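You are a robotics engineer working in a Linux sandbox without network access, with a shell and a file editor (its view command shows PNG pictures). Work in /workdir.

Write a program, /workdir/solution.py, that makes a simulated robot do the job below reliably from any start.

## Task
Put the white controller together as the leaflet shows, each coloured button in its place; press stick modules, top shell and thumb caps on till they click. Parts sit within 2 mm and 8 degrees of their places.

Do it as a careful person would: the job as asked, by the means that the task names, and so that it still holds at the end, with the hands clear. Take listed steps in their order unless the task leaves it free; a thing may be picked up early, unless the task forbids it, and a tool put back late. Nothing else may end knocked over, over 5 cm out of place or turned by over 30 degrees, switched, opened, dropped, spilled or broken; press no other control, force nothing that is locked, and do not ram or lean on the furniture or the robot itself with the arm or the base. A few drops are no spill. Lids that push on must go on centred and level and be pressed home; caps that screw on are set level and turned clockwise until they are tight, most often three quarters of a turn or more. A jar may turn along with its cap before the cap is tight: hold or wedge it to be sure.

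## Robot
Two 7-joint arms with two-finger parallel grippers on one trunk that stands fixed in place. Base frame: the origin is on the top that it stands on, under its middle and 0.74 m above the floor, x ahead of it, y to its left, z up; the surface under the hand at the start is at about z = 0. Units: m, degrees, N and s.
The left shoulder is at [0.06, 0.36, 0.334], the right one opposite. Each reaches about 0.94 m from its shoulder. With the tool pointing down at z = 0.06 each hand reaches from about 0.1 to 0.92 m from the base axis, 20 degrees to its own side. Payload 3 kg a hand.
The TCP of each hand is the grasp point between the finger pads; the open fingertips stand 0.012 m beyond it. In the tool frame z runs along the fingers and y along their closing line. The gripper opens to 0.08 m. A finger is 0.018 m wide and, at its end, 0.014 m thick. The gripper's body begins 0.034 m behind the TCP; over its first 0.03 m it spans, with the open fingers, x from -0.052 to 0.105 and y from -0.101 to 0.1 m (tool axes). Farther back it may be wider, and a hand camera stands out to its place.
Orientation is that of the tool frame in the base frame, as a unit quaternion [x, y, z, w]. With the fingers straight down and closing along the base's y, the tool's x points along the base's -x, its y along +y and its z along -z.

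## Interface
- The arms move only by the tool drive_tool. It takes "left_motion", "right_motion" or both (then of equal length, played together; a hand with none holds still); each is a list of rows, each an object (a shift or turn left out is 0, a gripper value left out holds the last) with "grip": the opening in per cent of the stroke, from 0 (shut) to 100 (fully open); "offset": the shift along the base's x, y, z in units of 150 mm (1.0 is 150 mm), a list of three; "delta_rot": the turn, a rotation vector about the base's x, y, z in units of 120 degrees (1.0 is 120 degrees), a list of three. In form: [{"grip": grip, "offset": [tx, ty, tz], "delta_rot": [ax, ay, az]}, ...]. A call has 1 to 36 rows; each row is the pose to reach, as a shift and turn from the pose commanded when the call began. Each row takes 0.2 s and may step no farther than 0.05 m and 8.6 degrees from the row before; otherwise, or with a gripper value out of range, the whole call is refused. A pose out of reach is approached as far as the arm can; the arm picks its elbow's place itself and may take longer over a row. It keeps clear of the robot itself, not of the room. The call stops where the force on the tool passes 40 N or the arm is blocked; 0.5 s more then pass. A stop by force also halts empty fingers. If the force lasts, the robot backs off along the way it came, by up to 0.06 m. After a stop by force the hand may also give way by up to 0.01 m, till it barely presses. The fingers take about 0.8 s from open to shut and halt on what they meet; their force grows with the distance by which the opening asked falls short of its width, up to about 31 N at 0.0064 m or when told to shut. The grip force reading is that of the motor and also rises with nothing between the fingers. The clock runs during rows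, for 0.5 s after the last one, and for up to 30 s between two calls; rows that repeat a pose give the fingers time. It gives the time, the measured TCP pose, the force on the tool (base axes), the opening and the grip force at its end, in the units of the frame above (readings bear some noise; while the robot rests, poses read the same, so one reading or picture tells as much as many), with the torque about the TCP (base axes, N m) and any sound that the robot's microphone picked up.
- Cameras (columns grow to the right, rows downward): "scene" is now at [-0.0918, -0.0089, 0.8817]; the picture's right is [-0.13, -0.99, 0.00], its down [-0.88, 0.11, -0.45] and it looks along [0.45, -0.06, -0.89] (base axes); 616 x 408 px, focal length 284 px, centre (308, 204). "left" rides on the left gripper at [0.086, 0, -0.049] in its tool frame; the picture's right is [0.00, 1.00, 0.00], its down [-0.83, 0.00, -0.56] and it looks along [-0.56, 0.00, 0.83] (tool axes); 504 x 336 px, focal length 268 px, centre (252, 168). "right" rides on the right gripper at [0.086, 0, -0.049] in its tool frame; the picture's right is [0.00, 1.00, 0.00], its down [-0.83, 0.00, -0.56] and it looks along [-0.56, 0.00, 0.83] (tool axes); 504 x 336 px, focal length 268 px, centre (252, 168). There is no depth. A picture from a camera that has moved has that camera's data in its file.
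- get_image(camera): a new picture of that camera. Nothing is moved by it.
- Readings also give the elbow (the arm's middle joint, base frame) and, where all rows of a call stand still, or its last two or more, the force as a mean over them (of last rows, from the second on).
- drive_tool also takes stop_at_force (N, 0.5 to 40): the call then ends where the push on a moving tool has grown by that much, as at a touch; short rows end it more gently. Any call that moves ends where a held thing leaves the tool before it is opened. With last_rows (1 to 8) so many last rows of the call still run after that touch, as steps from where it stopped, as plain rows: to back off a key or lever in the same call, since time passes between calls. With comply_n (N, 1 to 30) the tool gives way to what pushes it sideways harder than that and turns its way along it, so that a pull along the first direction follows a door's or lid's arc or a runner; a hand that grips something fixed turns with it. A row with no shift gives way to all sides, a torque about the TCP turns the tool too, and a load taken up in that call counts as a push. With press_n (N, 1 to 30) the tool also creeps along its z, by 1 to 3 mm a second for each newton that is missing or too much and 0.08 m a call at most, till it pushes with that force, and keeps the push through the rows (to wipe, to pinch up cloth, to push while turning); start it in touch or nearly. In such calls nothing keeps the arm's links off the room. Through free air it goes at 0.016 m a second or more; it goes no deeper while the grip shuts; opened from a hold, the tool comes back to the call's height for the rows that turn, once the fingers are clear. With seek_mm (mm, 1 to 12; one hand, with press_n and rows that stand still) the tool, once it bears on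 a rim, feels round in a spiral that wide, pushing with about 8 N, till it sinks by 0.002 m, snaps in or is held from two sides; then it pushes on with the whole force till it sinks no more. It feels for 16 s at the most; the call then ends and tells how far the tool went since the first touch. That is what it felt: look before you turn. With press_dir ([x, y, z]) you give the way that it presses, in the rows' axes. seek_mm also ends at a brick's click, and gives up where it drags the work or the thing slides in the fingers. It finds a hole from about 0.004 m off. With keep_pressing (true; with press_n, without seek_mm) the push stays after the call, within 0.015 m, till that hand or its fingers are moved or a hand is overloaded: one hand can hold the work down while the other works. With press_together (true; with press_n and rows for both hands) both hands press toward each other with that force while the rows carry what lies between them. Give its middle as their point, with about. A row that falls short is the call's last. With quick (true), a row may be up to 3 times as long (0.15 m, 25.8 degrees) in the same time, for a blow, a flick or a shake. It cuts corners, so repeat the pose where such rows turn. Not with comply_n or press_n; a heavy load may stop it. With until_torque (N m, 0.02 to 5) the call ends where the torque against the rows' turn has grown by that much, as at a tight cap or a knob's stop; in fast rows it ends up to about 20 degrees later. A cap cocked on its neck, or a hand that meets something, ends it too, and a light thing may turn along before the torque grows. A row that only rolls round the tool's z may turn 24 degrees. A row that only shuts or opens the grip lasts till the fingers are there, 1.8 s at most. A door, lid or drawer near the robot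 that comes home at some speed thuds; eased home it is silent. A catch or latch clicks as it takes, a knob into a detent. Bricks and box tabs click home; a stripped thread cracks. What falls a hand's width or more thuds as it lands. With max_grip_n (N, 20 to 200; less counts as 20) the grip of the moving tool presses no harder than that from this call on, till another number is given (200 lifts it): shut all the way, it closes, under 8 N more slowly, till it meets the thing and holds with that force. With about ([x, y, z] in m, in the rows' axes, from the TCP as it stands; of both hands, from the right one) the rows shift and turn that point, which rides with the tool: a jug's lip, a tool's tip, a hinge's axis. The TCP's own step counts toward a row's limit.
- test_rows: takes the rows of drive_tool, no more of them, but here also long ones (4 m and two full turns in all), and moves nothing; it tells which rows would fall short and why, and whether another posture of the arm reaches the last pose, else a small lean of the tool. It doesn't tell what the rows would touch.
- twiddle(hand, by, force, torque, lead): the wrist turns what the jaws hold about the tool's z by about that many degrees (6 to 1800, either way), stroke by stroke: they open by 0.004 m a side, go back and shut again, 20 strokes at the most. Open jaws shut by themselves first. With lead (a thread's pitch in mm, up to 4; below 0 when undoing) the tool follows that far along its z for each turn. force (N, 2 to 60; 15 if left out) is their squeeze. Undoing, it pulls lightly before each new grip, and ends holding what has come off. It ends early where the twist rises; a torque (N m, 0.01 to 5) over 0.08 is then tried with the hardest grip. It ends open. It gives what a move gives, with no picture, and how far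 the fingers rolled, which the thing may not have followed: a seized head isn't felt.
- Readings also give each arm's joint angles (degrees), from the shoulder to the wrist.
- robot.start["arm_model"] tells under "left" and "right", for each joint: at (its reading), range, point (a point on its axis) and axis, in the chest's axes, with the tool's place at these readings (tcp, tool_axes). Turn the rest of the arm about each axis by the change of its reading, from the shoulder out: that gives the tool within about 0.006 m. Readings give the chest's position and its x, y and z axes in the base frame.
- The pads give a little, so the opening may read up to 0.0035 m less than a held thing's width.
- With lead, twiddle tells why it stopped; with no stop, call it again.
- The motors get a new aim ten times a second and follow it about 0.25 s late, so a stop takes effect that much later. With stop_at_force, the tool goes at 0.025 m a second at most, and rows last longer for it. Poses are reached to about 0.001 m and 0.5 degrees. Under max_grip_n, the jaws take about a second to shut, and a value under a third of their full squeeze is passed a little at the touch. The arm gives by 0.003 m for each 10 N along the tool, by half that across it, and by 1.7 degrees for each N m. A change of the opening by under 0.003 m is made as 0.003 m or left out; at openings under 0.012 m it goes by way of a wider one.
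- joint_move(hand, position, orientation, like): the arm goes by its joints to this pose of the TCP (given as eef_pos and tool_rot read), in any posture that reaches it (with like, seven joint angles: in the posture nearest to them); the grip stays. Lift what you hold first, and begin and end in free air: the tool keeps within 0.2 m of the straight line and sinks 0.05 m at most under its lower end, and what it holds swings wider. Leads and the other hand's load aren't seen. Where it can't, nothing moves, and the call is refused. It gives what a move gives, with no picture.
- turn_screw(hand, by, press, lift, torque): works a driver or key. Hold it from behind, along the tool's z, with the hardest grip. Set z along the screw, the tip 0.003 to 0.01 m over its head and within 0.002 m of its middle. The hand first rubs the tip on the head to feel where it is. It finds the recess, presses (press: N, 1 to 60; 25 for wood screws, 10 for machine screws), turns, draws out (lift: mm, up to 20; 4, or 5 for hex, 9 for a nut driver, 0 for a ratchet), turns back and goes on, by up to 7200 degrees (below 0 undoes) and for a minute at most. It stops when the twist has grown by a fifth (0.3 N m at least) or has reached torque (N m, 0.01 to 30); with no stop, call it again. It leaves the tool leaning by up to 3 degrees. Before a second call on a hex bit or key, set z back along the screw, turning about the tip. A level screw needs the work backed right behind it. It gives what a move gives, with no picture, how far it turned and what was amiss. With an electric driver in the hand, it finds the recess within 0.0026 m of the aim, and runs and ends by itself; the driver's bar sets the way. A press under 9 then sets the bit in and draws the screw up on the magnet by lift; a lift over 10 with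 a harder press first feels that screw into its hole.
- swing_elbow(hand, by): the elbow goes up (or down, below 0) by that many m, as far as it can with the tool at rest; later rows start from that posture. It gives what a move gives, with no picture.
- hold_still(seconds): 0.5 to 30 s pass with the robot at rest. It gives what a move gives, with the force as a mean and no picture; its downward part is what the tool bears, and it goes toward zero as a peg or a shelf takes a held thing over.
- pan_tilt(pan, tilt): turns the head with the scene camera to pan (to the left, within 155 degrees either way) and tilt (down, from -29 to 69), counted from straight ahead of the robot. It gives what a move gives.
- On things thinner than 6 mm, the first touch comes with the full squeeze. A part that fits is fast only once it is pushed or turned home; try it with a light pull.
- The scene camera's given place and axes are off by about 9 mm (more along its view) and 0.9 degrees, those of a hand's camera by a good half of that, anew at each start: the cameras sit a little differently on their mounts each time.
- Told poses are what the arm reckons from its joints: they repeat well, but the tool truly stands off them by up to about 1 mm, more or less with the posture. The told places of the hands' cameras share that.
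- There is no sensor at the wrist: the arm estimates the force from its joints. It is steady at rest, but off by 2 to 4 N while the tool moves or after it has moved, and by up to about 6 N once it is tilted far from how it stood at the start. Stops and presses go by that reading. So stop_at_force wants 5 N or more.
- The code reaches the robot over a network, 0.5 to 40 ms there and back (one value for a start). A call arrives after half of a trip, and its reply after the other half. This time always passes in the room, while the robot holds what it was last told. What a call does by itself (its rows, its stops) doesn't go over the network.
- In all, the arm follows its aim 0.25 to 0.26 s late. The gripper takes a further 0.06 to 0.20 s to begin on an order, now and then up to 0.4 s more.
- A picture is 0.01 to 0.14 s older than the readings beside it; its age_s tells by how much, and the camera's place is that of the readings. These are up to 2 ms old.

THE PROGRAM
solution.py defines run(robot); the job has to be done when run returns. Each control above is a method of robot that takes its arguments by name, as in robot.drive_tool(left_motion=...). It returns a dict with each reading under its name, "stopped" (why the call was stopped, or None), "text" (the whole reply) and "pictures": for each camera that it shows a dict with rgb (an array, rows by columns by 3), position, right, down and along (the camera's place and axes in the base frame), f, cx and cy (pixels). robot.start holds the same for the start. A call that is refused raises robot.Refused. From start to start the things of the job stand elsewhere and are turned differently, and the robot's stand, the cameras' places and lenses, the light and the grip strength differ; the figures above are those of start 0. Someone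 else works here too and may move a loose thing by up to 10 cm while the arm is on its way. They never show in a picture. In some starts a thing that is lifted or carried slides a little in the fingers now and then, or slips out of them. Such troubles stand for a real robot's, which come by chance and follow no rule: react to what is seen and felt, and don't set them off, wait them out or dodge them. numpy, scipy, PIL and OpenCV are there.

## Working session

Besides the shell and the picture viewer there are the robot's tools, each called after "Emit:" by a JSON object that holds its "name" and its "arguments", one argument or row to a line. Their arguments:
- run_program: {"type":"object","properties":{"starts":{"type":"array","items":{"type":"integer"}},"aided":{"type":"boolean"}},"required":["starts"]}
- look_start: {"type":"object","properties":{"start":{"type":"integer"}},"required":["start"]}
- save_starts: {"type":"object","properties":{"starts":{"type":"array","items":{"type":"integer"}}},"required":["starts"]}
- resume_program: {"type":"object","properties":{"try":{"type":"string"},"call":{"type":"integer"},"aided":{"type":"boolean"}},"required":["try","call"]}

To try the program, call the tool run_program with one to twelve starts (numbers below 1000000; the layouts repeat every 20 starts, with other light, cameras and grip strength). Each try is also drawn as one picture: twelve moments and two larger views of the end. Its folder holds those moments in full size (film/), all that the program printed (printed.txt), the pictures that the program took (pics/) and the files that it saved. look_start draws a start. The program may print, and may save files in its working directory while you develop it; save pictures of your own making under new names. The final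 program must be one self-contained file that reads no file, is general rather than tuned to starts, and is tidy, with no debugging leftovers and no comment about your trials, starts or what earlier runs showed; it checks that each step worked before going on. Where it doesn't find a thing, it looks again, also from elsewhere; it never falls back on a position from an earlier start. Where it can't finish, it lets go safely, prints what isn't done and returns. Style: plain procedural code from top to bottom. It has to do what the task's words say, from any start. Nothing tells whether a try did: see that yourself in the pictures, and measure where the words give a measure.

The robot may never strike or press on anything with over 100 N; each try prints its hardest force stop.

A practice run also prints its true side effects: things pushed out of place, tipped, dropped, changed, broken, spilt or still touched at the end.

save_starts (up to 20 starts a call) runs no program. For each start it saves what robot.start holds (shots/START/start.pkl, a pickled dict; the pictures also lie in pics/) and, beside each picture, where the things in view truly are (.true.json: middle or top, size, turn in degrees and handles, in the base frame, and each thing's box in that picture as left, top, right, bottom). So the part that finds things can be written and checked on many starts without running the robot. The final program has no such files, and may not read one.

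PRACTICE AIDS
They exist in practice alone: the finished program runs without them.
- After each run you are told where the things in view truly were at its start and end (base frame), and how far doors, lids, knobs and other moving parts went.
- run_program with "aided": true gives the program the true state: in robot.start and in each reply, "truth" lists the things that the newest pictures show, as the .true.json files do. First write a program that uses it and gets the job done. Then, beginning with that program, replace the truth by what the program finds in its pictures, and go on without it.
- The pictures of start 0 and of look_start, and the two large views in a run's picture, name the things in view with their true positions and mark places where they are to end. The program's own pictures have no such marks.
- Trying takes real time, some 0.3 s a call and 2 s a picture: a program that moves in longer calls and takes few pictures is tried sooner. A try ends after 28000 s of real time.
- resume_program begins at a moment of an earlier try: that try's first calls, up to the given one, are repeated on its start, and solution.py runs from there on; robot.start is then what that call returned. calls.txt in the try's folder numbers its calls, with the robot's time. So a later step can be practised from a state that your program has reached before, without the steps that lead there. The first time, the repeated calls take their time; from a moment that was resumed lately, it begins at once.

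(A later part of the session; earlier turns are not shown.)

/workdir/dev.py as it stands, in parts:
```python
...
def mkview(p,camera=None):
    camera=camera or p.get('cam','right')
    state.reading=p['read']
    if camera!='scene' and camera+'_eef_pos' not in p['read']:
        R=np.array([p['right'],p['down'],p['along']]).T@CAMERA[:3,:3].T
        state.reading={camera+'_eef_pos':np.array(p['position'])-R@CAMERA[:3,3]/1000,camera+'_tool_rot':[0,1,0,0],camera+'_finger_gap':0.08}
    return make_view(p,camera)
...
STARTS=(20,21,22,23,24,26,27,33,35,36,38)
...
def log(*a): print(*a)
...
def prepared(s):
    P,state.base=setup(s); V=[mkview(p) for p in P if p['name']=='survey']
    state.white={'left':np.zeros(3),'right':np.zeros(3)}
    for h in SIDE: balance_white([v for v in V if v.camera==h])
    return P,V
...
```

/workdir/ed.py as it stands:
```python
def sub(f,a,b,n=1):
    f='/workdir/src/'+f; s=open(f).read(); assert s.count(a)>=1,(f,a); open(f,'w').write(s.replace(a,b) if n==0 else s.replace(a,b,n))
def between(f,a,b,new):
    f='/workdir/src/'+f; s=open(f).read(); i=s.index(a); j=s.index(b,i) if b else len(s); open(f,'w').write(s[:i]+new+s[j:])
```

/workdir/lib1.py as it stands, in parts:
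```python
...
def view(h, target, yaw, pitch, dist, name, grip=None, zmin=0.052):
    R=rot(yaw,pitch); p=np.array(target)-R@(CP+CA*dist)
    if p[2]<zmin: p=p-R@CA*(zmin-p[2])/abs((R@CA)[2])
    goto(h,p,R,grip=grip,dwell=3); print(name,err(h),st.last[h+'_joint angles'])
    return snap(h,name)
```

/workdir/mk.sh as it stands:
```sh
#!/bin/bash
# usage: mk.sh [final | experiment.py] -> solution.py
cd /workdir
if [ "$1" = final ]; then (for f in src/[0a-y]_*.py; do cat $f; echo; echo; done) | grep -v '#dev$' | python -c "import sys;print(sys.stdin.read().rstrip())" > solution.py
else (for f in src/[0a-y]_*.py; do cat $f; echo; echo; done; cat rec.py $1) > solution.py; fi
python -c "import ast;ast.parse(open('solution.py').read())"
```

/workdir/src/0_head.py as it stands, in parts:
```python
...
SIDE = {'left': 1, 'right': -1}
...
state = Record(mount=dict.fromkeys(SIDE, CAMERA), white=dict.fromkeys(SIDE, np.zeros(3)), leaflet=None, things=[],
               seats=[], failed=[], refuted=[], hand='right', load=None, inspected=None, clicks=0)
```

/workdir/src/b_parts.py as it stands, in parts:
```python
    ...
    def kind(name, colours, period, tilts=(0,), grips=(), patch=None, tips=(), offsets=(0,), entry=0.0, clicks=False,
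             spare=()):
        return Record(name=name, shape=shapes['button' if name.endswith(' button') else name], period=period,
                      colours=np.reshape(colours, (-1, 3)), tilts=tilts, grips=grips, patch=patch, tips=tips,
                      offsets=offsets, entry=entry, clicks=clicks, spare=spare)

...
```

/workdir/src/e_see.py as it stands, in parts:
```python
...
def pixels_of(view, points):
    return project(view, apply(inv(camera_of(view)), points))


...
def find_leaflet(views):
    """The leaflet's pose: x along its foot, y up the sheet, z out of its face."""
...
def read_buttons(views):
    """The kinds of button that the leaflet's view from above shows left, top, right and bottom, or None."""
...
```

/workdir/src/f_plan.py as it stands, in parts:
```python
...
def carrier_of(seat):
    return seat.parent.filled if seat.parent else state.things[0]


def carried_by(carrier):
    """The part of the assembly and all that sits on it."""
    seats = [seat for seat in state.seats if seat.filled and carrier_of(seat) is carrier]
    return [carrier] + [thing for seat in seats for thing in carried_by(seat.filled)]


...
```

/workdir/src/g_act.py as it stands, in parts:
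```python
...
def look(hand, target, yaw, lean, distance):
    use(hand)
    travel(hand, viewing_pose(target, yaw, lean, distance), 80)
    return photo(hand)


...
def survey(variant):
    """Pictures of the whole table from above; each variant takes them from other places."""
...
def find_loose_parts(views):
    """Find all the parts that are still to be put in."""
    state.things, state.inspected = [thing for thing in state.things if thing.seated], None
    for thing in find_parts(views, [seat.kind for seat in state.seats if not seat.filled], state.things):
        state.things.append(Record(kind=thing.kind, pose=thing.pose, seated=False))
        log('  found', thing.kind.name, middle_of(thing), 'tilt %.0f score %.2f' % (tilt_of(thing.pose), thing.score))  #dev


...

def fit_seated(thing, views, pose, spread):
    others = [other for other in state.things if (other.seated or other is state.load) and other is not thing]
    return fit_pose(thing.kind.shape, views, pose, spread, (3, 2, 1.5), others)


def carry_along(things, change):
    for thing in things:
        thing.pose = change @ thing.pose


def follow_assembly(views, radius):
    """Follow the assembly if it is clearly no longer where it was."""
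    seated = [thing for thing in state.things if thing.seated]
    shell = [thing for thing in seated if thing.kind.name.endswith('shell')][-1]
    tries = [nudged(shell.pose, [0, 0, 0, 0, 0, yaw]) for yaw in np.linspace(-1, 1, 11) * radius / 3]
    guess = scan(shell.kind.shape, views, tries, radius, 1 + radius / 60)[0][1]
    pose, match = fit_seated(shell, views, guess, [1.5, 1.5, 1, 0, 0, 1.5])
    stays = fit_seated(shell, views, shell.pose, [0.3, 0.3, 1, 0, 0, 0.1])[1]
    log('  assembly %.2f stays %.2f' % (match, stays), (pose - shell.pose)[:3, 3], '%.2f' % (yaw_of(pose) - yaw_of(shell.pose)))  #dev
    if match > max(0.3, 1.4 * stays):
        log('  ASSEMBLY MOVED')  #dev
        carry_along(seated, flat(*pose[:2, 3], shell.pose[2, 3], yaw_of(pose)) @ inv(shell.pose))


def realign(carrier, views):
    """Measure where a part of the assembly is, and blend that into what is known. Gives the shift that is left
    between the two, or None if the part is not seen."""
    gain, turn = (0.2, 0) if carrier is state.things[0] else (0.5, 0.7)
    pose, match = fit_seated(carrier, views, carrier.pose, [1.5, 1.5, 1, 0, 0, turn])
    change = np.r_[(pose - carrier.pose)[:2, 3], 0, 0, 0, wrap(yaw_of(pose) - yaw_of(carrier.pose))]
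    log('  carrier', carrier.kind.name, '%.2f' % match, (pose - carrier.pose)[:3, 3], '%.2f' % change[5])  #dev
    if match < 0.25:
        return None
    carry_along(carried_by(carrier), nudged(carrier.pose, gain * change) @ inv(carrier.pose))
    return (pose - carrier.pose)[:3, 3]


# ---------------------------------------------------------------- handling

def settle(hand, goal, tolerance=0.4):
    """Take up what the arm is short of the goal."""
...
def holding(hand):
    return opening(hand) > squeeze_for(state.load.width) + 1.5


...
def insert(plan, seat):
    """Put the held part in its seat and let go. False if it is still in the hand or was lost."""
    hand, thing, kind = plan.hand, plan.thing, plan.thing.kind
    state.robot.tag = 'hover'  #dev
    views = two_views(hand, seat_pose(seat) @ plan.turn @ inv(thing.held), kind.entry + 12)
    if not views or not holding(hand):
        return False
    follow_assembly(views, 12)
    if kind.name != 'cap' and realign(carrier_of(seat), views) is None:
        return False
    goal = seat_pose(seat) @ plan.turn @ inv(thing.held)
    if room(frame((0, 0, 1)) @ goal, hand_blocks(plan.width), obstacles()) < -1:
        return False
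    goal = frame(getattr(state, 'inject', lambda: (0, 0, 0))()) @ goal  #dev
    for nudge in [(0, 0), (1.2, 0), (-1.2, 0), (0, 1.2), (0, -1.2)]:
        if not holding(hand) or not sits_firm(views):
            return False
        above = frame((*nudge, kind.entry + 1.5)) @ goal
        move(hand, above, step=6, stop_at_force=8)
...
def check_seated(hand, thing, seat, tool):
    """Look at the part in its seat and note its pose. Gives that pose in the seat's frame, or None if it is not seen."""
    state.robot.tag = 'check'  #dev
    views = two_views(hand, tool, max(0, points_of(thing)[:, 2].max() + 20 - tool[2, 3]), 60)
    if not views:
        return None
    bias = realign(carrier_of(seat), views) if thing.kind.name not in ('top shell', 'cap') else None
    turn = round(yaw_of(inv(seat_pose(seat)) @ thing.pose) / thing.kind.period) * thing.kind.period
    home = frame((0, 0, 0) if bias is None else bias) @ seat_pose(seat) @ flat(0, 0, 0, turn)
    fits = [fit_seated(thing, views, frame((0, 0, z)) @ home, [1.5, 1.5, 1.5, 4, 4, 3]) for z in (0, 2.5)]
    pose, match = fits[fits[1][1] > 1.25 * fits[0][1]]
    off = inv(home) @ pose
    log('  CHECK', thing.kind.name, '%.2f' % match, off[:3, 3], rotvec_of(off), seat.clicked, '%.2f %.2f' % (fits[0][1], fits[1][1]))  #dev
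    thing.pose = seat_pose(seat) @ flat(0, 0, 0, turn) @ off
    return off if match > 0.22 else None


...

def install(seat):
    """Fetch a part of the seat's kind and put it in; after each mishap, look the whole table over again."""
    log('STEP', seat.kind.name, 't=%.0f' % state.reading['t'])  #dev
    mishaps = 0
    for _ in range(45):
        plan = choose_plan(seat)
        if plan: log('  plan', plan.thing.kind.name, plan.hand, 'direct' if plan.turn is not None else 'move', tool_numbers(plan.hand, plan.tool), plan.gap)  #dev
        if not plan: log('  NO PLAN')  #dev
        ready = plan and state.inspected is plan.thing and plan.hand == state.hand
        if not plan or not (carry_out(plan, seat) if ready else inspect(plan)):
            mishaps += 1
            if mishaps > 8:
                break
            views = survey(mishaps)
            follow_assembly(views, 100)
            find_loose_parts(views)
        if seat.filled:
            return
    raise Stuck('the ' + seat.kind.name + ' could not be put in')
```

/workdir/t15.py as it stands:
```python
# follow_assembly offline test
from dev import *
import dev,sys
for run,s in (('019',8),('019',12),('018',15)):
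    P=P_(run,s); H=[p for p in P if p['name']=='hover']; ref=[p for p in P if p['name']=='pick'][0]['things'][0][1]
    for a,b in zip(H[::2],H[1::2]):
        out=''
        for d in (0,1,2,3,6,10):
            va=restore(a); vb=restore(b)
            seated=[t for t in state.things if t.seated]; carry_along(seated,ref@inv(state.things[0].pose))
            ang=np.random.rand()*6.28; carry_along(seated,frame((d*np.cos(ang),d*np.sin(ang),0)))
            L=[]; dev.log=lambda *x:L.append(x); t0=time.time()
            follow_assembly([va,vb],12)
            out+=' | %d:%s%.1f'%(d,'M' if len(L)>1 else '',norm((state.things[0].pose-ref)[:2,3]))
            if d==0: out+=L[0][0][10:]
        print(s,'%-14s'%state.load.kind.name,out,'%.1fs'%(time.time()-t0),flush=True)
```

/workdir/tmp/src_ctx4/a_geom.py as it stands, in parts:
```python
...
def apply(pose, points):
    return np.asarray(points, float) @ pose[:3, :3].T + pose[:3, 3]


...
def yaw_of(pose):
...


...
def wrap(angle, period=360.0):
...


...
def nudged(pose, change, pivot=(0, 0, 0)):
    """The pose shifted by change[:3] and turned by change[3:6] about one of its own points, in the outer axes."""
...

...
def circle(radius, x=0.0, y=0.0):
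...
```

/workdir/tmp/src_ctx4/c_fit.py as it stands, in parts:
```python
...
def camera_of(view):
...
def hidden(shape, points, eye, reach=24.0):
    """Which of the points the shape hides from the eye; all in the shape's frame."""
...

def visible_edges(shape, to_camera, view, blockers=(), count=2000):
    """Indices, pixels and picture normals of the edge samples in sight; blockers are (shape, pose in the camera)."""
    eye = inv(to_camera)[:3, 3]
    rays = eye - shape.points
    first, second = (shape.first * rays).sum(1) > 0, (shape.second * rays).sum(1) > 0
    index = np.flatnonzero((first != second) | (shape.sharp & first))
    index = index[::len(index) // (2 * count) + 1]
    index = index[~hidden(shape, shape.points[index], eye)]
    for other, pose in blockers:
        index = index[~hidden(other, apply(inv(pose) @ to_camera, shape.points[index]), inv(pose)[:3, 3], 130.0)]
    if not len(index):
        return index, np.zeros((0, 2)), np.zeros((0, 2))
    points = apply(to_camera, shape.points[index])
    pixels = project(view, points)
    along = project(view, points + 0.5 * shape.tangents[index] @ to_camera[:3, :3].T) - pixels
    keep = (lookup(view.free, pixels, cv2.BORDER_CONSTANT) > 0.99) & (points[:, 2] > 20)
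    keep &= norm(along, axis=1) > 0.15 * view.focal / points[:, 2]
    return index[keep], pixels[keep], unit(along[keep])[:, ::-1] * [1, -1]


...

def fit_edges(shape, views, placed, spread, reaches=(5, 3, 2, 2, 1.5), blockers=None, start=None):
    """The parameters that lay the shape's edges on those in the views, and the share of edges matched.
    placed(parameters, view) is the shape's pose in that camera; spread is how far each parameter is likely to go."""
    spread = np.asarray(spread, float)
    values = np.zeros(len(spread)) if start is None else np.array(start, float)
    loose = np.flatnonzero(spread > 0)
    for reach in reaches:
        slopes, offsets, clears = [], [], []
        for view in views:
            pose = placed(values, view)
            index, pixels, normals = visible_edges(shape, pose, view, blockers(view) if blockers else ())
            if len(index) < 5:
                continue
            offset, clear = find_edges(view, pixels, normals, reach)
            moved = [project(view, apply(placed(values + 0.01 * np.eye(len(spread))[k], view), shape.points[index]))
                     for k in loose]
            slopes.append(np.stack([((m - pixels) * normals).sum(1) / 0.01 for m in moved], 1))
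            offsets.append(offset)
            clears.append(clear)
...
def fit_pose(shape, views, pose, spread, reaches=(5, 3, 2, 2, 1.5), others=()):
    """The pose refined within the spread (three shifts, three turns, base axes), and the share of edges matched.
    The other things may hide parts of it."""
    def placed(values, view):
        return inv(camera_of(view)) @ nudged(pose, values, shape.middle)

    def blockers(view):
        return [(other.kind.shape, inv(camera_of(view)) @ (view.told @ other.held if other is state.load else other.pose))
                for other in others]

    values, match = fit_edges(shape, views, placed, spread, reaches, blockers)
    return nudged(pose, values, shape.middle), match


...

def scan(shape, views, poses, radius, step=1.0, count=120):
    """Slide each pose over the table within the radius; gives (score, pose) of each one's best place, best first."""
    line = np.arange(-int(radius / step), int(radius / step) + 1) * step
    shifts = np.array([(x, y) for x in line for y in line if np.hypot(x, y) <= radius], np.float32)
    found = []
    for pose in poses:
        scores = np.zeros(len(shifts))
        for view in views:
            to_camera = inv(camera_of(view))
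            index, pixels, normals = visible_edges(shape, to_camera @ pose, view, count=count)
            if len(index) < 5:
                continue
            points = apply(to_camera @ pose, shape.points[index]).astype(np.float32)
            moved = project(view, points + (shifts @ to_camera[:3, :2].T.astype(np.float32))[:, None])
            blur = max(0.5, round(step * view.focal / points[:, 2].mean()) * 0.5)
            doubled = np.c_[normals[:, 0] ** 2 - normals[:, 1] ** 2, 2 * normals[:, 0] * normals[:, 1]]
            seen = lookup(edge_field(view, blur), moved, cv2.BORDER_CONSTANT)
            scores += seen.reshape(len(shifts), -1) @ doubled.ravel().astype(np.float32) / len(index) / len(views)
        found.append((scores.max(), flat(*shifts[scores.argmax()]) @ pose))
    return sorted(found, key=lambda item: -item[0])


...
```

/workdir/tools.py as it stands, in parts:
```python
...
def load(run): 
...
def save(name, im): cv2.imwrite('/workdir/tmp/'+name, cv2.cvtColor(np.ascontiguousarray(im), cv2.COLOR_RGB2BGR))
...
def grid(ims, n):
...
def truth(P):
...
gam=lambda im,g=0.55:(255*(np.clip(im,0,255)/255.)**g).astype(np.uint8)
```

```bash
cd /workdir && cat > /tmp/e3.py <<'E'
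import sys; sys.path.insert(0,'/workdir')
from ed import *
sub('c_fit.py','''def visible_edges(shape, to_camera, view, blockers=(), count=2000):
    """Indices, pixels and picture normals of the edge samples in sight; blockers are (shape, pose in the camera)."""''','''def visible_edges(shape, to_camera, view, others=(), count=2000):
    """Indices, pixels and picture normals of the edge samples in sight; the other things may hide some."""''')
sub('c_fit.py','''    for other, pose in blockers:
        index = index[~hidden(other, apply(inv(pose) @ to_camera, shape.points[index]), inv(pose)[:3, 3], 130.0)]''','''    for other in others:
        to_other = inv(view.told @ other.held if other is state.load else other.pose) @ camera_of(view)
        index = index[~hidden(other.kind.shape, apply(to_other @ to_camera, shape.points[index]), to_other[:3, 3], 130.0)]''')
sub('c_fit.py',"blockers=None, start=None):","others=(), start=None):")
sub('c_fit.py',"view, blockers(view) if blockers else ())","view, others)")
between('c_fit.py',"    def blockers(view):","    values, match = fit_edges(shape, views, placed, spread, reaches, blockers)","")
sub('c_fit.py',"reaches, blockers)","reaches, others)")
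sub('c_fit.py',"step=1.0, count=120):","step=1.0, count=120, others=()):")
sub('c_fit.py',"view, count=count)","view, others, count)")
between('g_act.py','def fit_seated','# ---------------------------------------------------------------- handling','''def fit_seated(thing, views, pose, spread):
    others = [other for other in state.things if (other.seated or other is state.load) and other is not thing]
    return fit_pose(thing.kind.shape, views, pose, spread, (3, 2, 1.5), others)


def blend(thing, pose, gain, along):
    """Take the thing that part of the way to a measured pose, and those others along with it."""
    change = gain * np.r_[(pose - thing.pose)[:2, 3], 0, 0, 0, wrap(yaw_of(pose) - yaw_of(thing.pose))]
    change = nudged(thing.pose, change) @ inv(thing.pose)
    for other in along:
        other.pose = change @ other.pose


def follow_assembly(views, radius):
    """Measure where the assembly is, looking for it within the radius. Gives its outer shell's pose as seen, or None."""
    seated = [thing for thing in state.things if thing.seated]
    shell = [thing for thing in seated if thing.kind.name.endswith('shell')][-1]
    tries = [nudged(shell.pose, [0, 0, 0, 0, 0, yaw]) for yaw in np.linspace(-1, 1, 11) * radius / 3]
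    guess = scan(shell.kind.shape, views, tries, radius, 1 + radius / 60, 300, [state.load] if state.load else [])[0][1]
    found, better = fit_seated(shell, views, guess, [1.5, 1.5, 1, 0, 0, 1.5])
    pose, match = fit_seated(shell, views, shell.pose, [1.5, 1.5, 1, 0, 0, 0])
    log('  assembly %.2f' % match, (pose - shell.pose)[:3, 3], 'wide %.2f' % better, (found - shell.pose)[:3, 3], '%.2f' % (yaw_of(found) - yaw_of(shell.pose)))  #dev
    if better > max(0.4, 1.3 * match):
        log('  ASSEMBLY MOVED')  #dev
        blend(shell, found, 1, seated)
        return found
    if match < 0.22:
        return None
    blend(shell, pose, 0.15 if radius > 50 or state.load and state.load.kind.shape.radius > 40 else 0.35, seated)
    return pose


def realign(seat, views):
    """Measure where the seat is. Gives how far from the place so reckoned it shows, or None if it is not seen."""
    carrier, pose = carrier_of(seat), follow_assembly(views, 12)
    if seat.kind.name == 'cap':
        return None if pose is None else np.zeros(3)
    if seat.parent:
        pose, match = fit_seated(carrier, views, carrier.pose, [1.5, 1.5, 1, 0, 0, 0.7])
        log('  carrier', carrier.kind.name, '%.2f' % match, (pose - carrier.pose)[:3, 3], '%.2f' % (yaw_of(pose) - yaw_of(carrier.pose)))  #dev
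        if match < 0.22:
            return None
        blend(carrier, pose, 0.45, carried_by(carrier))
    return None if pose is None else (pose - carrier.pose)[:3, 3]


''')
sub('g_act.py','''    if not views or not holding(hand):
        return False
    follow_assembly(views, 12)
    if kind.name != 'cap' and realign(carrier_of(seat), views) is None:
        return False
''','''    if not views or not holding(hand) or realign(seat, views) is None:
        return False
''')
sub('g_act.py',"bias = realign(carrier_of(seat), views) if thing.kind.name not in ('top shell', 'cap') else None","bias = None if thing.kind.name == 'top shell' else realign(seat, views)")
E
python /tmp/e3.py; sed -i "s/carry_along(seated,ref@inv(state.things\[0\].pose))/blend(state.things[0],ref,1,seated)/; s/carry_along(seated,frame((d\*np.cos(ang),d\*np.sin(ang),0)))/blend(state.things[0],frame((d*np.cos(ang),d*np.sin(ang),0))@ref,1,seated)/; s/L\[0\]\[0\]\[10:\]/' '.join(str(x) for x in L[0])[10:]/" t15.py; python t15.py | cut -c1-170
```

```text
8 battery         | 0:0.0 0.54 [0.07 0.05 0.3 ] wide 0.54 [0.07 0.02 0.3 ] -0.05 | 1:0.7 | 2:M0.1 | 3:M0.1 | 6:M0.1 | 10:M0.1 0.2s
8 motor           | 0:0.2 0.46 [ 0.1   0.63 -0.1 ] wide 0.46 [ 0.06  0.63 -0.12] -0.05 | 1:0.9 | 2:M0.6 | 3:M0.7 | 6:M0.6 | 10:M0.6 0.3s
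8 motor           | 0:0.2 0.58 [0.1  0.42 0.09] wide 0.58 [0.15 0.39 0.06] -0.06 | 1:0.8 | 2:M0.4 | 3:M0.4 | 6:M0.4 | 10:M0.4 0.3s
8 board           | 0:0.1 0.47 [ 0.24  0.63 -0.06] wide 0.48 [0.92 1.   0.09] 0.45 | 1:1.0 | 2:1.9 | 3:M0.5 | 6:M4.8 | 10:M1.2 0.3s
8 module          | 0:M0.5 0.56 [-0.33  0.33  0.31] wide 0.74 [-0.5   0.    0.52] -0.55 | 1:M0.5 | 2:M0.5 | 3:M0.5 | 6:M0.5 | 10:M0.5 0.3s
8 module          | 0:M0.1 0.47 [-0.1   0.35  0.19] wide 0.73 [-0.12  0.04  0.45] -0.70 | 1:M0.1 | 2:M0.1 | 3:M0.1 | 6:M0.1 | 10:M0.1 0.4s
8 direction pad   | 0:0.3 0.60 [0.35 0.79 0.05] wide 0.71 [0.17 0.56 0.31] -0.50 | 1:0.7 | 2:M0.6 | 3:M0.6 | 6:M0.6 | 10:M0.6 0.4s
8 button pad      | 0:0.4 0.61 [-0.05  1.18  0.93] wide 0.72 [0.13 0.67 0.68] -0.42 | 1:M0.7 | 2:M0.7 | 3:M0.7 | 6:M0.7 | 10:M0.7 0.4s
8 teal button     | 0:0.3 0.56 [-0.09  0.77  0.54] wide 0.67 [0.01 0.33 0.47] -0.55 | 1:M0.3 | 2:M0.3 | 3:M0.3 | 6:M0.3 | 10:M0.4 0.5s
8 yellow button   | 0:0.5 0.60 [-0.3   1.29  0.95] wide 0.73 [-0.04  0.71  0.63] -0.47 | 1:M0.7 | 2:M0.7 | 3:M0.7 | 6:M0.6 | 10:M0.7 0.5s
8 purple button   | 0:0.4 0.51 [0.1  1.   0.34] wide 0.56 [0.21 0.86 0.22] -0.33 | 1:1.0 | 2:M0.9 | 3:M0.9 | 6:M0.9 | 10:M0.8 0.6s
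8 orange button   | 0:0.3 0.56 [0.06 0.95 0.33] wide 0.60 [0.14 0.8  0.29] -0.24 | 1:M0.8 | 2:M0.8 | 3:M0.8 | 6:M0.8 | 10:M0.8 0.6s
8 top shell       | 0:0.1 0.65 [-0.71  0.14 -0.06] wide 0.73 [-0.44  0.5   0.25] -0.07 | 1:0.9 | 2:M2.1 | 3:M3.1 | 6:M6.2 | 10:M4.9 0.3s
8 cap             | 0:0.1 0.72 [-0.23  0.27  1.37] wide 0.81 [-0.23  0.01  1.24] -0.35 | 1:0.8 | 2:1.2 | 3:M0.2 | 6:M0.2 | 10:M0.2 0.4s
8 cap             | 0:0.1 0.74 [-0.21  0.06  1.22] wide 0.80 [-0.1  -0.31  0.98] -0.31 | 1:0.7 | 2:M0.3 | 3:M0.4 | 6:M0.3 | 10:M0.3 0.4s
12 battery         | 0:0.0 0.54 [-0.08  0.08 -0.09] wide 0.54 [-0.08  0.07 -0.08] -0.02 | 1:0.6 | 2:M0.1 | 3:M0.1 | 6:M0.1 | 10:M0.1 0.2s
12 motor           | 0:0.1 0.52 [-0.22  0.35 -0.04] wide 0.52 [-0.24  0.34 -0.03] -0.02 | 1:0.7 | 2:M0.4 | 3:M0.4 | 6:M0.4 | 10:M0.4 0.2s
12 motor           | 0:0.1 0.56 [ 0.2   0.35 -0.18] wide 0.56 [ 0.18  0.37 -0.16] 0.08 | 1:0.8 | 2:M0.4 | 3:M0.4 | 6:M0.4 | 10:M0.4 0.3s
12 board           | 0:0.1 0.50 [-0.15 -0.45  0.13] wide 0.46 [-1.04 -1.3   0.22] -0.78 | 1:0.9 | 2:M4.8 | 3:M2.3 | 6:6.0 | 10:M0.1 0.3s
12 module          | 0:0.1 0.54 [-0.13 -0.35  0.04] wide 0.56 [-0.15 -0.24  0.04] 0.18 | 1:0.7 | 2:M0.3 | 3:M0.3 | 6:M0.3 | 10:M0.3 0.4s
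12 module          | 0:0.3 0.58 [ 0.38 -0.89  0.18] wide 0.64 [ 0.35 -0.53  0.29] 0.31 | 1:1.0 | 2:M0.6 | 3:M0.6 | 6:M0.7 | 10:M0.6 0.4s
12 direction pad   | 0:0.1 0.56 [ 0.17 -0.38  0.44] wide 0.59 [ 0.29 -0.29  0.34] 0.25 | 1:0.6 | 2:M0.4 | 3:M0.4 | 6:M0.4 | 10:M0.4 0.4s
12 button pad      | 0:0.2 0.55 [ 0.09 -0.42  0.1 ] wide 0.61 [-0.   -0.01  0.31] 0.38 | 1:0.7 | 2:M0.0 | 3:M0.0 | 6:M0.0 | 10:M0.0 0.4s
12 teal button     | 0:0.0 0.46 [ 0.1  -0.02  0.59] wide 0.52 [0.04 0.31 0.62] 0.55 | 1:0.7 | 2:1.7 | 3:M0.3 | 6:M0.4 | 10:10.0 0.5s
12 yellow button   | 0:0.1 0.57 [-0.38  0.04  0.29] wide 0.60 [-0.54  0.45  0.57] 0.36 | 1:0.8 | 2:M0.7 | 3:M0.7 | 6:M0.6 | 10:M0.6 0.5s
12 purple button   | 0:0.3 0.50 [-0.78  0.36  0.46] wide 0.54 [-0.99  0.44  0.39] 0.11 | 1:M1.1 | 2:M1.1 | 3:M1.1 | 6:M1.1 | 10:M1.1 0.5s
12 orange button   | 0:0.3 0.55 [-0.65  0.45  0.24] wide 0.55 [-0.69  0.52  0.26] 0.05 | 1:0.9 | 2:M0.8 | 3:M0.8 | 6:M0.8 | 10:M0.8 0.6s
12 top shell       | 0:M0.7 0.18 [-0.36 -0.08 -0.29] wide 0.61 [-0.43  0.57  0.31] -0.24 | 1:M0.7 | 2:2.0 | 3:3.0 | 6:6.0 | 10:10.0 0.4s
12 cap             | 0:0.4 0.77 [-0.74  0.72  1.39] wide 0.78 [-0.73  0.75  1.35] 0.13 | 1:1.0 | 2:M1.1 | 3:M1.1 | 6:M1.0 | 10:M1.0 0.4s
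12 cap             | 0:0.4 0.76 [-1.02  0.6   1.26] wide 0.78 [-1.07  0.72  1.37] 0.16 | 1:0.6 | 2:1.4 | 3:M1.3 | 6:M1.3 | 10:M1.3 0.4s
15 battery         | 0:0.1 0.58 [0.21 0.08 0.32] wide 0.58 [0.21 0.07 0.32] -0.03 | 1:0.7 | 2:M0.2 | 3:M0.2 | 6:M0.2 | 10:M0.2 0.2s
15 motor           | 0:0.2 0.61 [-0.07 -0.6   0.13] wide 0.63 [-0.17 -0.74  0.18] -0.23 | 1:0.8 | 2:M0.7 | 3:M0.8 | 6:M0.8 | 10:M0.8 0.3s
15 motor           | 0:0.2 0.58 [ 0.31 -0.54 -0.09] wide 0.59 [ 0.34 -0.57 -0.08] -0.06 | 1:0.7 | 2:M0.6 | 3:M0.6 | 6:M0.6 | 10:M0.7 0.3s
15 board           | 0:0.1 0.53 [ 0.34 -0.52 -0.06] wide 0.53 [ 0.38 -0.49  0.02] 0.10 | 1:M0.6 | 2:M0.6 | 3:M0.6 | 6:M0.6 | 10:M0.6 0.3s
15 module          | 0:0.2 0.56 [ 0.11 -0.51 -0.05] wide 0.64 [ 0.22 -0.22 -0.04] 0.43 | 1:0.8 | 2:M0.3 | 3:M0.3 | 6:M0.3 | 10:M0.3 0.4s
15 module          | 0:0.3 0.60 [ 0.15 -0.77 -0.34] wide 0.69 [ 0.12 -0.45 -0.23] 0.36 | 1:0.9 | 2:M0.5 | 3:M0.5 | 6:M0.5 | 10:M0.5 0.4s
15 module          | 0:M1.3 0.35 [-0.68 -0.1  -0.25] wide 0.72 [-0.73  1.13 -0.29] -0.62 | 1:M1.4 | 2:M1.4 | 3:M1.4 | 6:M1.4 | 10:M1.3 0.4s
15 direction pad   | 0:M1.0 0.52 [-0.29  0.87 -0.87] wide 0.70 [-0.58  0.88 -0.51] -0.58 | 1:M1.0 | 2:M1.0 | 3:M1.0 | 6:M1.0 | 10:M1.1 0.4s
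15 button pad      | 0:M1.1 0.33 [-0.71 -0.39 -0.7 ] wide 0.70 [-0.57  0.92 -0.5 ] -0.57 | 1:M1.1 | 2:M1.1 | 3:M1.1 | 6:M1.1 | 10:M1.1 0.4s
15 teal button     | 0:M1.2 0.42 [-0.61  0.77 -0.26] wide 0.55 [-0.59  1.07 -0.3 ] -0.46 | 1:M1.1 | 2:M1.2 | 3:M1.1 | 6:M1.2 | 10:10.0 0.5s
15 yellow button   | 0:M0.6 0.37 [-0.26  0.33 -0.63] wide 0.61 [-0.28  0.55 -0.47] -0.66 | 1:M0.6 | 2:1.9 | 3:M0.6 | 6:M0.6 | 10:M0.7 0.5s
15 yellow button   | 0:M0.9 0.42 [-0.42  0.32 -0.86] wide 0.71 [-0.53  0.78 -0.29] -0.61 | 1:M0.9 | 2:M1.0 | 3:M0.9 | 6:M0.9 | 10:M0.9 0.5s
15 purple button   | 0:M1.4 0.39 [-0.54 -0.84 -0.08] wide 0.66 [-0.67  1.27 -0.45] -0.51 | 1:M1.4 | 2:1.9 | 3:M1.4 | 6:M1.4 | 10:M1.4 0.5s
15 orange button   | 0:M1.3 0.32 [ 0.03 -0.32  0.26] wide 0.66 [-0.37  1.29 -0.39] -0.60 | 1:M1.3 | 2:M1.3 | 3:M1.3 | 6:M1.3 | 10:M1.3 0.6s
15 top shell       | 0:0.1 0.48 [-0.33 -0.86 -0.26] wide 0.50 [-0.21 -0.82 -0.42] 0.19 | 1:M1.1 | 2:2.0 | 3:3.0 | 6:6.0 | 10:M1.2 0.3s
15 cap             | 0:M1.4 0.42 [-0.26  0.78 -0.55] wide 0.78 [-0.57  1.31  0.01] -0.64 | 1:M1.4 | 2:M1.4 | 3:M1.3 | 6:M1.4 | 10:M1.4 0.4s
15 cap             | 0:M1.2 0.58 [-0.71  1.24  0.13] wide 0.79 [-0.59  1.05  0.08] -0.57 | 1:M1.2 | 2:M1.2 | 3:M1.2 | 6:M1.1 | 10:M1.2 0.4s
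```

```bash
cd /workdir && cat > /tmp/e4.py <<'E'
import sys; sys.path.insert(0,'/workdir')
from ed import *
between('g_act.py','def fit_seated','def blend','''def cover_of(thing):
    """What may hide a part of the assembly."""
    return [other for other in state.things if (other.seated or other is state.load) and other is not thing]


def fit_seated(thing, views, pose, spread):
    return fit_pose(thing.kind.shape, views, pose, spread, (3, 2, 1.5), cover_of(thing))


''')
between('g_act.py','def follow_assembly','def realign','''def follow_assembly(views, radius):
    """Measure where the assembly is, looking for it within the radius. Gives its outer shell's pose as seen, or None."""
    seated = [thing for thing in state.things if thing.seated]
    shell = [thing for thing in seated if thing.kind.name.endswith('shell')][-1]
    tries = [nudged(shell.pose, [0, 0, z, 0, 0, yaw]) for z in (-0.7, 0.7) for yaw in np.linspace(-1, 1, 11) * radius / 3]
    guesses = scan(shell.kind.shape, views, tries, radius, 1 + radius / 60, 300, cover_of(shell))[:3]
    fits = [fit_seated(shell, views, start, [1.5, 1.5, 1, 0, 0, 1]) for start in [shell.pose] + [pose for _, pose in guesses]]
    pose, match = max(fits, key=lambda fit: fit[1] * (1.15 if fit is fits[0] else 1))
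    log('  assembly %.2f' % match, (pose - shell.pose)[:3, 3], '%.2f' % (yaw_of(pose) - yaw_of(shell.pose)))  #dev
    if match < 0.3:
        return None
    blend(shell, pose, 1 if norm((pose - shell.pose)[:2, 3]) > 1.5 else 0.6, seated)
    return pose


''')
sub('g_act.py','''    if not views or not holding(hand) or realign(seat, views) is None:
        return False
''','''    if not views or not holding(hand) or kind.shape.radius < 40 and realign(seat, views) is None:
        return False
''')
sub('g_act.py','''            views = survey(mishaps)
            follow_assembly(views, 100)
            find_loose_parts(views)
''','''            look_again(seat, mishaps)
''')
sub('g_act.py','''def install(seat):''','''def look_again(seat, variant):
    """Look the whole table over, and the assembly closely."""
    views = survey(variant)
    follow_assembly(views, 100)
    state.robot.tag = 'close'  #dev
    target = apply(state.things[0].pose, (0, -13, 15))
    close = [look(state.hand, target, -yaw * SIDE[state.hand], lean, 160) for yaw, lean in ((0, 0), (90, 30), (170, 0))]
    realign(seat, close)
    find_loose_parts(views)


def install(seat):''')
E
python /tmp/e4.py; sed -i "s/out=''/out=''\n        restore(a)\n        if state.load.kind.shape.radius>40: continue/; s/'M' if len(L)>1 else ''/''/; s/(0,1,2,3,6,10)/(0,2,3,6,10)/" t15.py; python t15.py | cut -c1-170; grep -n "blockers\|visible_edges" *.py | head
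```

```text
8 battery         | 0:0.0 0.54 [0.07 0.02 0.3 ] -0.05 | 2:0.1 | 3:0.1 | 6:0.1 | 10:0.1 0.4s
8 motor           | 0:0.4 0.46 [ 0.06  0.61 -0.11] -0.05 | 2:0.6 | 3:0.7 | 6:0.7 | 10:0.6 0.5s
8 motor           | 0:0.2 0.58 [0.15 0.38 0.06] -0.06 | 2:0.4 | 3:0.4 | 6:0.4 | 10:0.4 0.6s
8 module          | 0:0.3 0.74 [-0.5   0.    0.52] -0.55 | 2:0.5 | 3:0.5 | 6:0.5 | 10:0.5 0.8s
8 module          | 0:0.1 0.73 [-0.12  0.04  0.45] -0.70 | 2:0.1 | 3:0.1 | 6:0.1 | 10:0.1 0.8s
8 direction pad   | 0:0.4 0.71 [0.17 0.56 0.3 ] -0.49 | 2:0.6 | 3:0.6 | 6:0.6 | 10:0.6 0.9s
8 button pad      | 0:0.4 0.72 [0.13 0.67 0.68] -0.42 | 2:1.2 | 3:0.7 | 6:0.7 | 10:0.7 1.0s
8 teal button     | 0:0.2 0.67 [0.01 0.35 0.48] -0.54 | 2:0.3 | 3:0.4 | 6:0.4 | 10:0.4 1.3s
8 yellow button   | 0:0.4 0.72 [-0.04  0.71  0.63] -0.47 | 2:0.7 | 3:0.7 | 6:0.7 | 10:0.7 1.5s
8 purple button   | 0:0.5 0.55 [0.2  0.85 0.23] -0.32 | 2:0.9 | 3:0.9 | 6:0.9 | 10:0.9 1.5s
8 orange button   | 0:0.5 0.60 [0.14 0.79 0.28] -0.25 | 2:1.3 | 3:0.8 | 6:0.8 | 10:0.8 1.6s
8 cap             | 0:0.1 0.81 [-0.23  0.02  1.26] -0.34 | 2:0.2 | 3:0.2 | 6:0.2 | 10:0.2 1.3s
8 cap             | 0:0.2 0.80 [-0.1  -0.31  0.98] -0.31 | 2:0.3 | 3:0.3 | 6:0.3 | 10:0.3 1.5s
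12 battery         | 0:0.1 0.54 [-0.08  0.07 -0.08] -0.02 | 2:0.1 | 3:0.1 | 6:0.1 | 10:0.1 0.5s
12 motor           | 0:0.2 0.52 [-0.24  0.34 -0.04] -0.02 | 2:0.4 | 3:0.4 | 6:0.4 | 10:0.4 0.6s
12 motor           | 0:0.2 0.56 [ 0.18  0.37 -0.16] 0.08 | 2:0.4 | 3:0.4 | 6:0.4 | 10:0.4 0.7s
12 module          | 0:0.2 0.55 [-0.15 -0.24  0.04] 0.18 | 2:0.3 | 3:0.3 | 6:0.3 | 10:0.3 0.9s
12 module          | 0:0.4 0.64 [ 0.35 -0.52  0.3 ] 0.32 | 2:0.6 | 3:0.7 | 6:0.6 | 10:0.7 0.9s
12 direction pad   | 0:0.2 0.59 [ 0.29 -0.3   0.35] 0.24 | 2:0.4 | 3:0.4 | 6:0.4 | 10:0.4 1.1s
12 button pad      | 0:0.0 0.61 [ 0.   -0.01  0.32] 0.37 | 2:0.1 | 3:0.0 | 6:0.0 | 10:0.0 1.2s
12 teal button     | 0:0.2 0.52 [0.02 0.31 0.65] 0.52 | 2:0.4 | 3:0.3 | 6:0.3 | 10:0.4 1.4s
12 yellow button   | 0:0.4 0.60 [-0.53  0.45  0.57] 0.36 | 2:1.2 | 3:0.6 | 6:0.7 | 10:0.8 1.4s
12 purple button   | 0:0.5 0.47 [-0.77  0.19  0.23] -0.17 | 2:1.5 | 3:1.1 | 6:1.0 | 10:1.1 1.6s
12 orange button   | 0:0.5 0.55 [-0.65  0.45  0.24] -0.00 | 2:1.3 | 3:0.8 | 6:0.8 | 10:0.9 1.7s
12 cap             | 0:0.6 0.78 [-0.73  0.76  1.35] 0.13 | 2:1.1 | 3:1.1 | 6:1.0 | 10:1.0 1.4s
12 cap             | 0:0.8 0.78 [-1.07  0.72  1.37] 0.16 | 2:1.1 | 3:1.3 | 6:1.3 | 10:1.3 1.3s
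15 battery         | 0:0.1 0.58 [0.21 0.07 0.32] -0.03 | 2:0.2 | 3:0.2 | 6:0.2 | 10:0.2 0.5s
15 motor           | 0:0.4 0.63 [-0.17 -0.73  0.18] -0.22 | 2:0.8 | 3:0.8 | 6:0.8 | 10:0.8 0.6s
15 motor           | 0:0.4 0.59 [ 0.34 -0.57 -0.08] -0.07 | 2:0.7 | 3:0.7 | 6:0.7 | 10:0.7 0.7s
15 module          | 0:0.2 0.64 [ 0.22 -0.23 -0.04] 0.42 | 2:0.3 | 3:0.3 | 6:0.3 | 10:0.3 0.9s
15 module          | 0:0.3 0.69 [ 0.12 -0.45 -0.23] 0.36 | 2:0.5 | 3:0.5 | 6:0.5 | 10:0.4 0.9s
15 module          | 0:0.8 0.72 [-0.73  1.13 -0.29] -0.61 | 2:1.4 | 3:1.4 | 6:1.4 | 10:1.3 1.0s
15 direction pad   | 0:0.5 0.64 [-0.58  0.71 -0.63] -0.60 | 2:1.0 | 3:1.1 | 6:1.0 | 10:1.0 1.1s
15 button pad      | 0:0.6 0.70 [-0.57  0.92 -0.5 ] -0.57 | 2:1.1 | 3:1.1 | 6:1.1 | 10:1.0 1.1s
15 teal button     | 0:0.7 0.56 [-0.51  1.03 -0.31] -0.54 | 2:1.2 | 3:1.2 | 6:1.2 | 10:1.3 1.3s
15 yellow button   | 0:0.4 0.63 [-0.23  0.56 -0.45] -0.68 | 2:0.6 | 3:0.6 | 6:0.7 | 10:0.6 1.4s
15 yellow button   | 0:0.6 0.71 [-0.54  0.79 -0.29] -0.60 | 2:0.9 | 3:0.9 | 6:0.9 | 10:0.9 1.4s
15 purple button   | 0:0.9 0.66 [-0.68  1.27 -0.46] -0.50 | 2:1.4 | 3:1.4 | 6:1.4 | 10:1.5 1.6s
15 orange button   | 0:0.8 0.66 [-0.37  1.29 -0.4 ] -0.59 | 2:1.5 | 3:1.4 | 6:1.3 | 10:1.3 1.8s
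15 cap             | 0:0.8 0.76 [-0.52  1.22 -0.09] -0.68 | 2:1.5 | 3:1.4 | 6:1.4 | 10:1.4 1.5s
15 cap             | 0:0.7 0.79 [-0.59  1.06  0.08] -0.57 | 2:1.2 | 3:1.1 | 6:1.2 | 10:1.2 1.5s
dev.py:16:        i,px,n=visible_edges(shape,inv(camera_of(view))@pose,view); allp.append(px)
dev.py:27:        T=inv(camera_of(v))@pose; i,px,n=visible_edges(shape,T,v)
solution.py:254:def visible_edges(shape, to_camera, view, blockers=(), count=2000):
solution.py:255:    """Indices, pixels and picture normals of the edge samples in sight; blockers are (shape, pose in the camera)."""
solution.py:262:    for other, pose in blockers:
solution.py:290:def fit_edges(shape, views, placed, spread, reaches=(5, 3, 2, 2, 1.5), blockers=None, start=None):
solution.py:300:            index, pixels, normals = visible_edges(shape, pose, view, blockers(view) if blockers else ())
solution.py:327:    def blockers(view):
solution.py:331:    values, match = fit_edges(shape, views, placed, spread, reaches, blockers)
solution.py:356:            index, pixels, normals = visible_edges(shape, to_camera @ pose, view, count=count)
```

```bash
cd /workdir && cat > exp/inj.py <<'E'
import itertools
_k=itertools.count()
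def _inj():
    a=np.radians(137.5*next(_k)); e=(2.0*np.cos(a),2.0*np.sin(a),0); log('  INJECT',np.round(e,1)); return e
state.inject=_inj
E
timeout 560 python t3.py 20 33 2>&1 | cut -c1-220
```

```text
20 ['teal button', 'yellow button', 'purple button', 'orange button']
  battery       [454. -48.] t0 | r yaw 14 lean 0 room 14.3 => [431. -27.] yaw 0 lean 0 tilt 0 fall 0.0 0s | r yaw 90 lean 0 room 11.8 -> yaw 181 room 2.1 held [-0. 16.] 0s
  board         [271. 226.] t0 | r yaw 130 lean 0 room 20.0 => [275. 230.] yaw 240 lean 0 tilt 0 fall 0.0 0s | r yaw 60 lean 0 room 20.0 -> yaw 91 room 1.2 held [20.  12.9] 0s
  module        [ 294. -130.] t96 | r yaw 129 lean 51 room 2.9 => [ 350. -114.] yaw 150 lean -32 tilt 13 fall 0.0 0s | r yaw 150 lean 0 room 20.0 -> yaw 91 room 10.9 held [-0. 18.] 0s
  module        [ 324. -181.] t92 | l yaw -128 lean 39 room 2.2 => [ 353. -169.] yaw -180 lean -32 tilt 21 fall 1.6 0s | l yaw -180 lean 0 room 20.0 -> yaw -89 room 9.3 held [-0. 18.] 0s
  button pad    [ 483. -221.] t16 | l yaw -4 lean 13 room 5.2 => [ 408. -188.] yaw 0 lean -3 tilt 0 fall 0.0 1s | l yaw -0 lean 0 room 15.5 -> yaw -89 room 4.9 held [ 0. 15.] 0s
Traceback (most recent call last):
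  File "/workdir/t3.py", line 6, in <module>
    state.leaflet,m=find_leaflet(L[:2]); b=read_buttons(L); print(s,[k.name for k in b]); state.seats=make_seats(b)
                                                                                     ^
TypeError: 'NoneType' object is not iterable
```

```bash
cd /workdir && cat > q.py <<'E'
from dev import *
for s in STARTS:
    P,V=prepared(s); L=[mkview(p) for p in P if p['name'] in('leaflet','dots')]
    state.leaflet,m=find_leaflet(L[:2]); print(s,len(L),m,state.leaflet[:3,3]); b=read_buttons(L)
E
python q.py; grep -h dots runs/019*/log.txt
```

```text
20 3 0.6624684677516322 [519.91  49.24   0.69]
dots 0.9303087720342123 (0, 1, 2, 3) 0.38565872476482943
21 3 0.6330935568239994 [520.63 -99.29   0.5 ]
dots 0.9067512139142311 (0, 1, 2, 3) 0.39271129711299935
22 3 0.5979365907456939 [516.05  47.37   1.22]
dots 0.8689774824714332 (0, 1, 2, 3) 0.34525294525604827
23 3 0.6024131635899035 [504.56  64.91   1.81]
dots 1.0076027054620673 (0, 1, 2, 3) 0.39419552899576504
24 3 0.6677039443041454 [514.46  15.71   1.58]
dots 0.9226072736677795 (0, 1, 2, 3) 0.3720144438137609
26 3 0.5502827012077525 [522.78  -9.8    1.26]
dots 0.815403516013175 (0, 1, 2, 3) 0.3351862596542178
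27 3 0.6726293152155579 [522.4  -10.02   1.01]
dots 0.9019790672487787 (0, 1, 2, 3) 0.37940641833294786
33 3 0.44288254674909827 [527.96  37.25   1.16]
dots 0.10579418843136466 (0, 1, 2, 3) 0.09224898862241442
35 3 0.6482509062315687 [520.47  23.29   1.37]
dots 0.8944943150730874 (0, 1, 2, 3) 0.348617096913479
36 3 0.5581607044907392 [525.78  55.67  -0.79]
dots 0.9232028028809048 (0, 1, 2, 3) 0.36936075075577024
38 3 0.707783076407495 [466.18  30.5    1.73]
dots 0.9000462295738791 (0, 1, 2, 3) 0.3620561078427923
dots 0.913466465477633 (0, 1, 2, 3) 0.33800990988254
dots 0.776166185007142 (0, 1, 2, 3) 0.2953149017987474
dots 0.9147436575112473 (0, 1, 2, 3) 0.3263063843609941
dots 0.920803073932077 (0, 1, 2, 3) 0.34217914115513626
dots 0.8972071993115612 (0, 1, 2, 3) 0.33959601665013656
dots 0.9422347424221931 (0, 1, 2, 3) 0.3905595955595785
dots 0.8370325543652289 (0, 1, 2, 3) 0.32791755308623904
dots 0.9378387956986043 (0, 1, 2, 3) 0.41262888442585444
dots 0.9493314867062601 (0, 1, 2, 3) 0.353926149266432
dots 0.9283734113607227 (0, 1, 2, 3) 0.368139056209852
dots 0.9505415323587997 (0, 1, 2, 3) 0.39211507392168665
dots 0.9212964988263266 (0, 1, 2, 3) 0.3846941571058166
```

```bash
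cd /workdir && cat > q.py <<'E'
from dev import *
P,V=prepared(33); L=[mkview(p) for p in P if p['name'] in('leaflet','dots')]
state.leaflet,m=find_leaflet(L[:2]); ims=[]
print([t for t in truth(P) if 'leaflet' in t['name']], state.base[:3,3],yaw_of(state.base), yaw_of(inv(state.base)@state.leaflet))
for v in L:
    im=gam(v.rgb,.7).copy()
    pts=[(x,y,0) for x in (-210,210) for y in range(0,302,10)]+[(x,y,0) for x in range(-210,210,10) for y in (0,302)]+[(129.5,64.5,0)]
    for u,w in pixels_of(v,apply(state.leaflet,pts)): cv2.circle(im,(int(u),int(w)),1,(255,0,0),-1)
    ims.append(np.ascontiguousarray(im[::-1,::-1]))
save('v.png',grid(ims,3))
E
python q.py
```

```text
[{'name': 'controller leaflet', 'centre': [0.621, 0.034, 0.133], 'size': [0.42, 0.193, 0.265], 'yaw': -90.0, 'tilt': 0, 'foot_top_z': [0.0, 0.265]}] [337.95  30.1    7.16] -89.51710020864967 -1.2180638256340728
```

View /workdir/tmp/v.png

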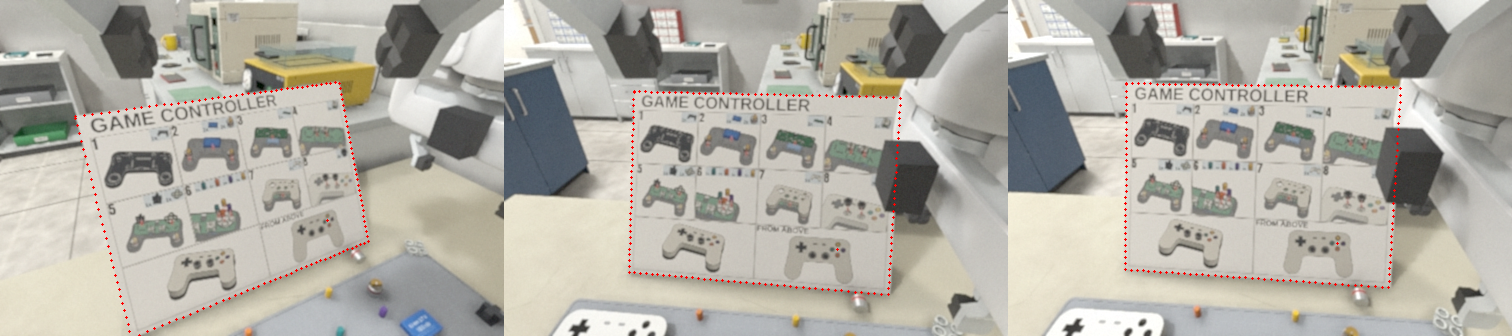

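```bash
cd /workdir && ./mk.sh exp/inj.py
```

```text
(no output)
```

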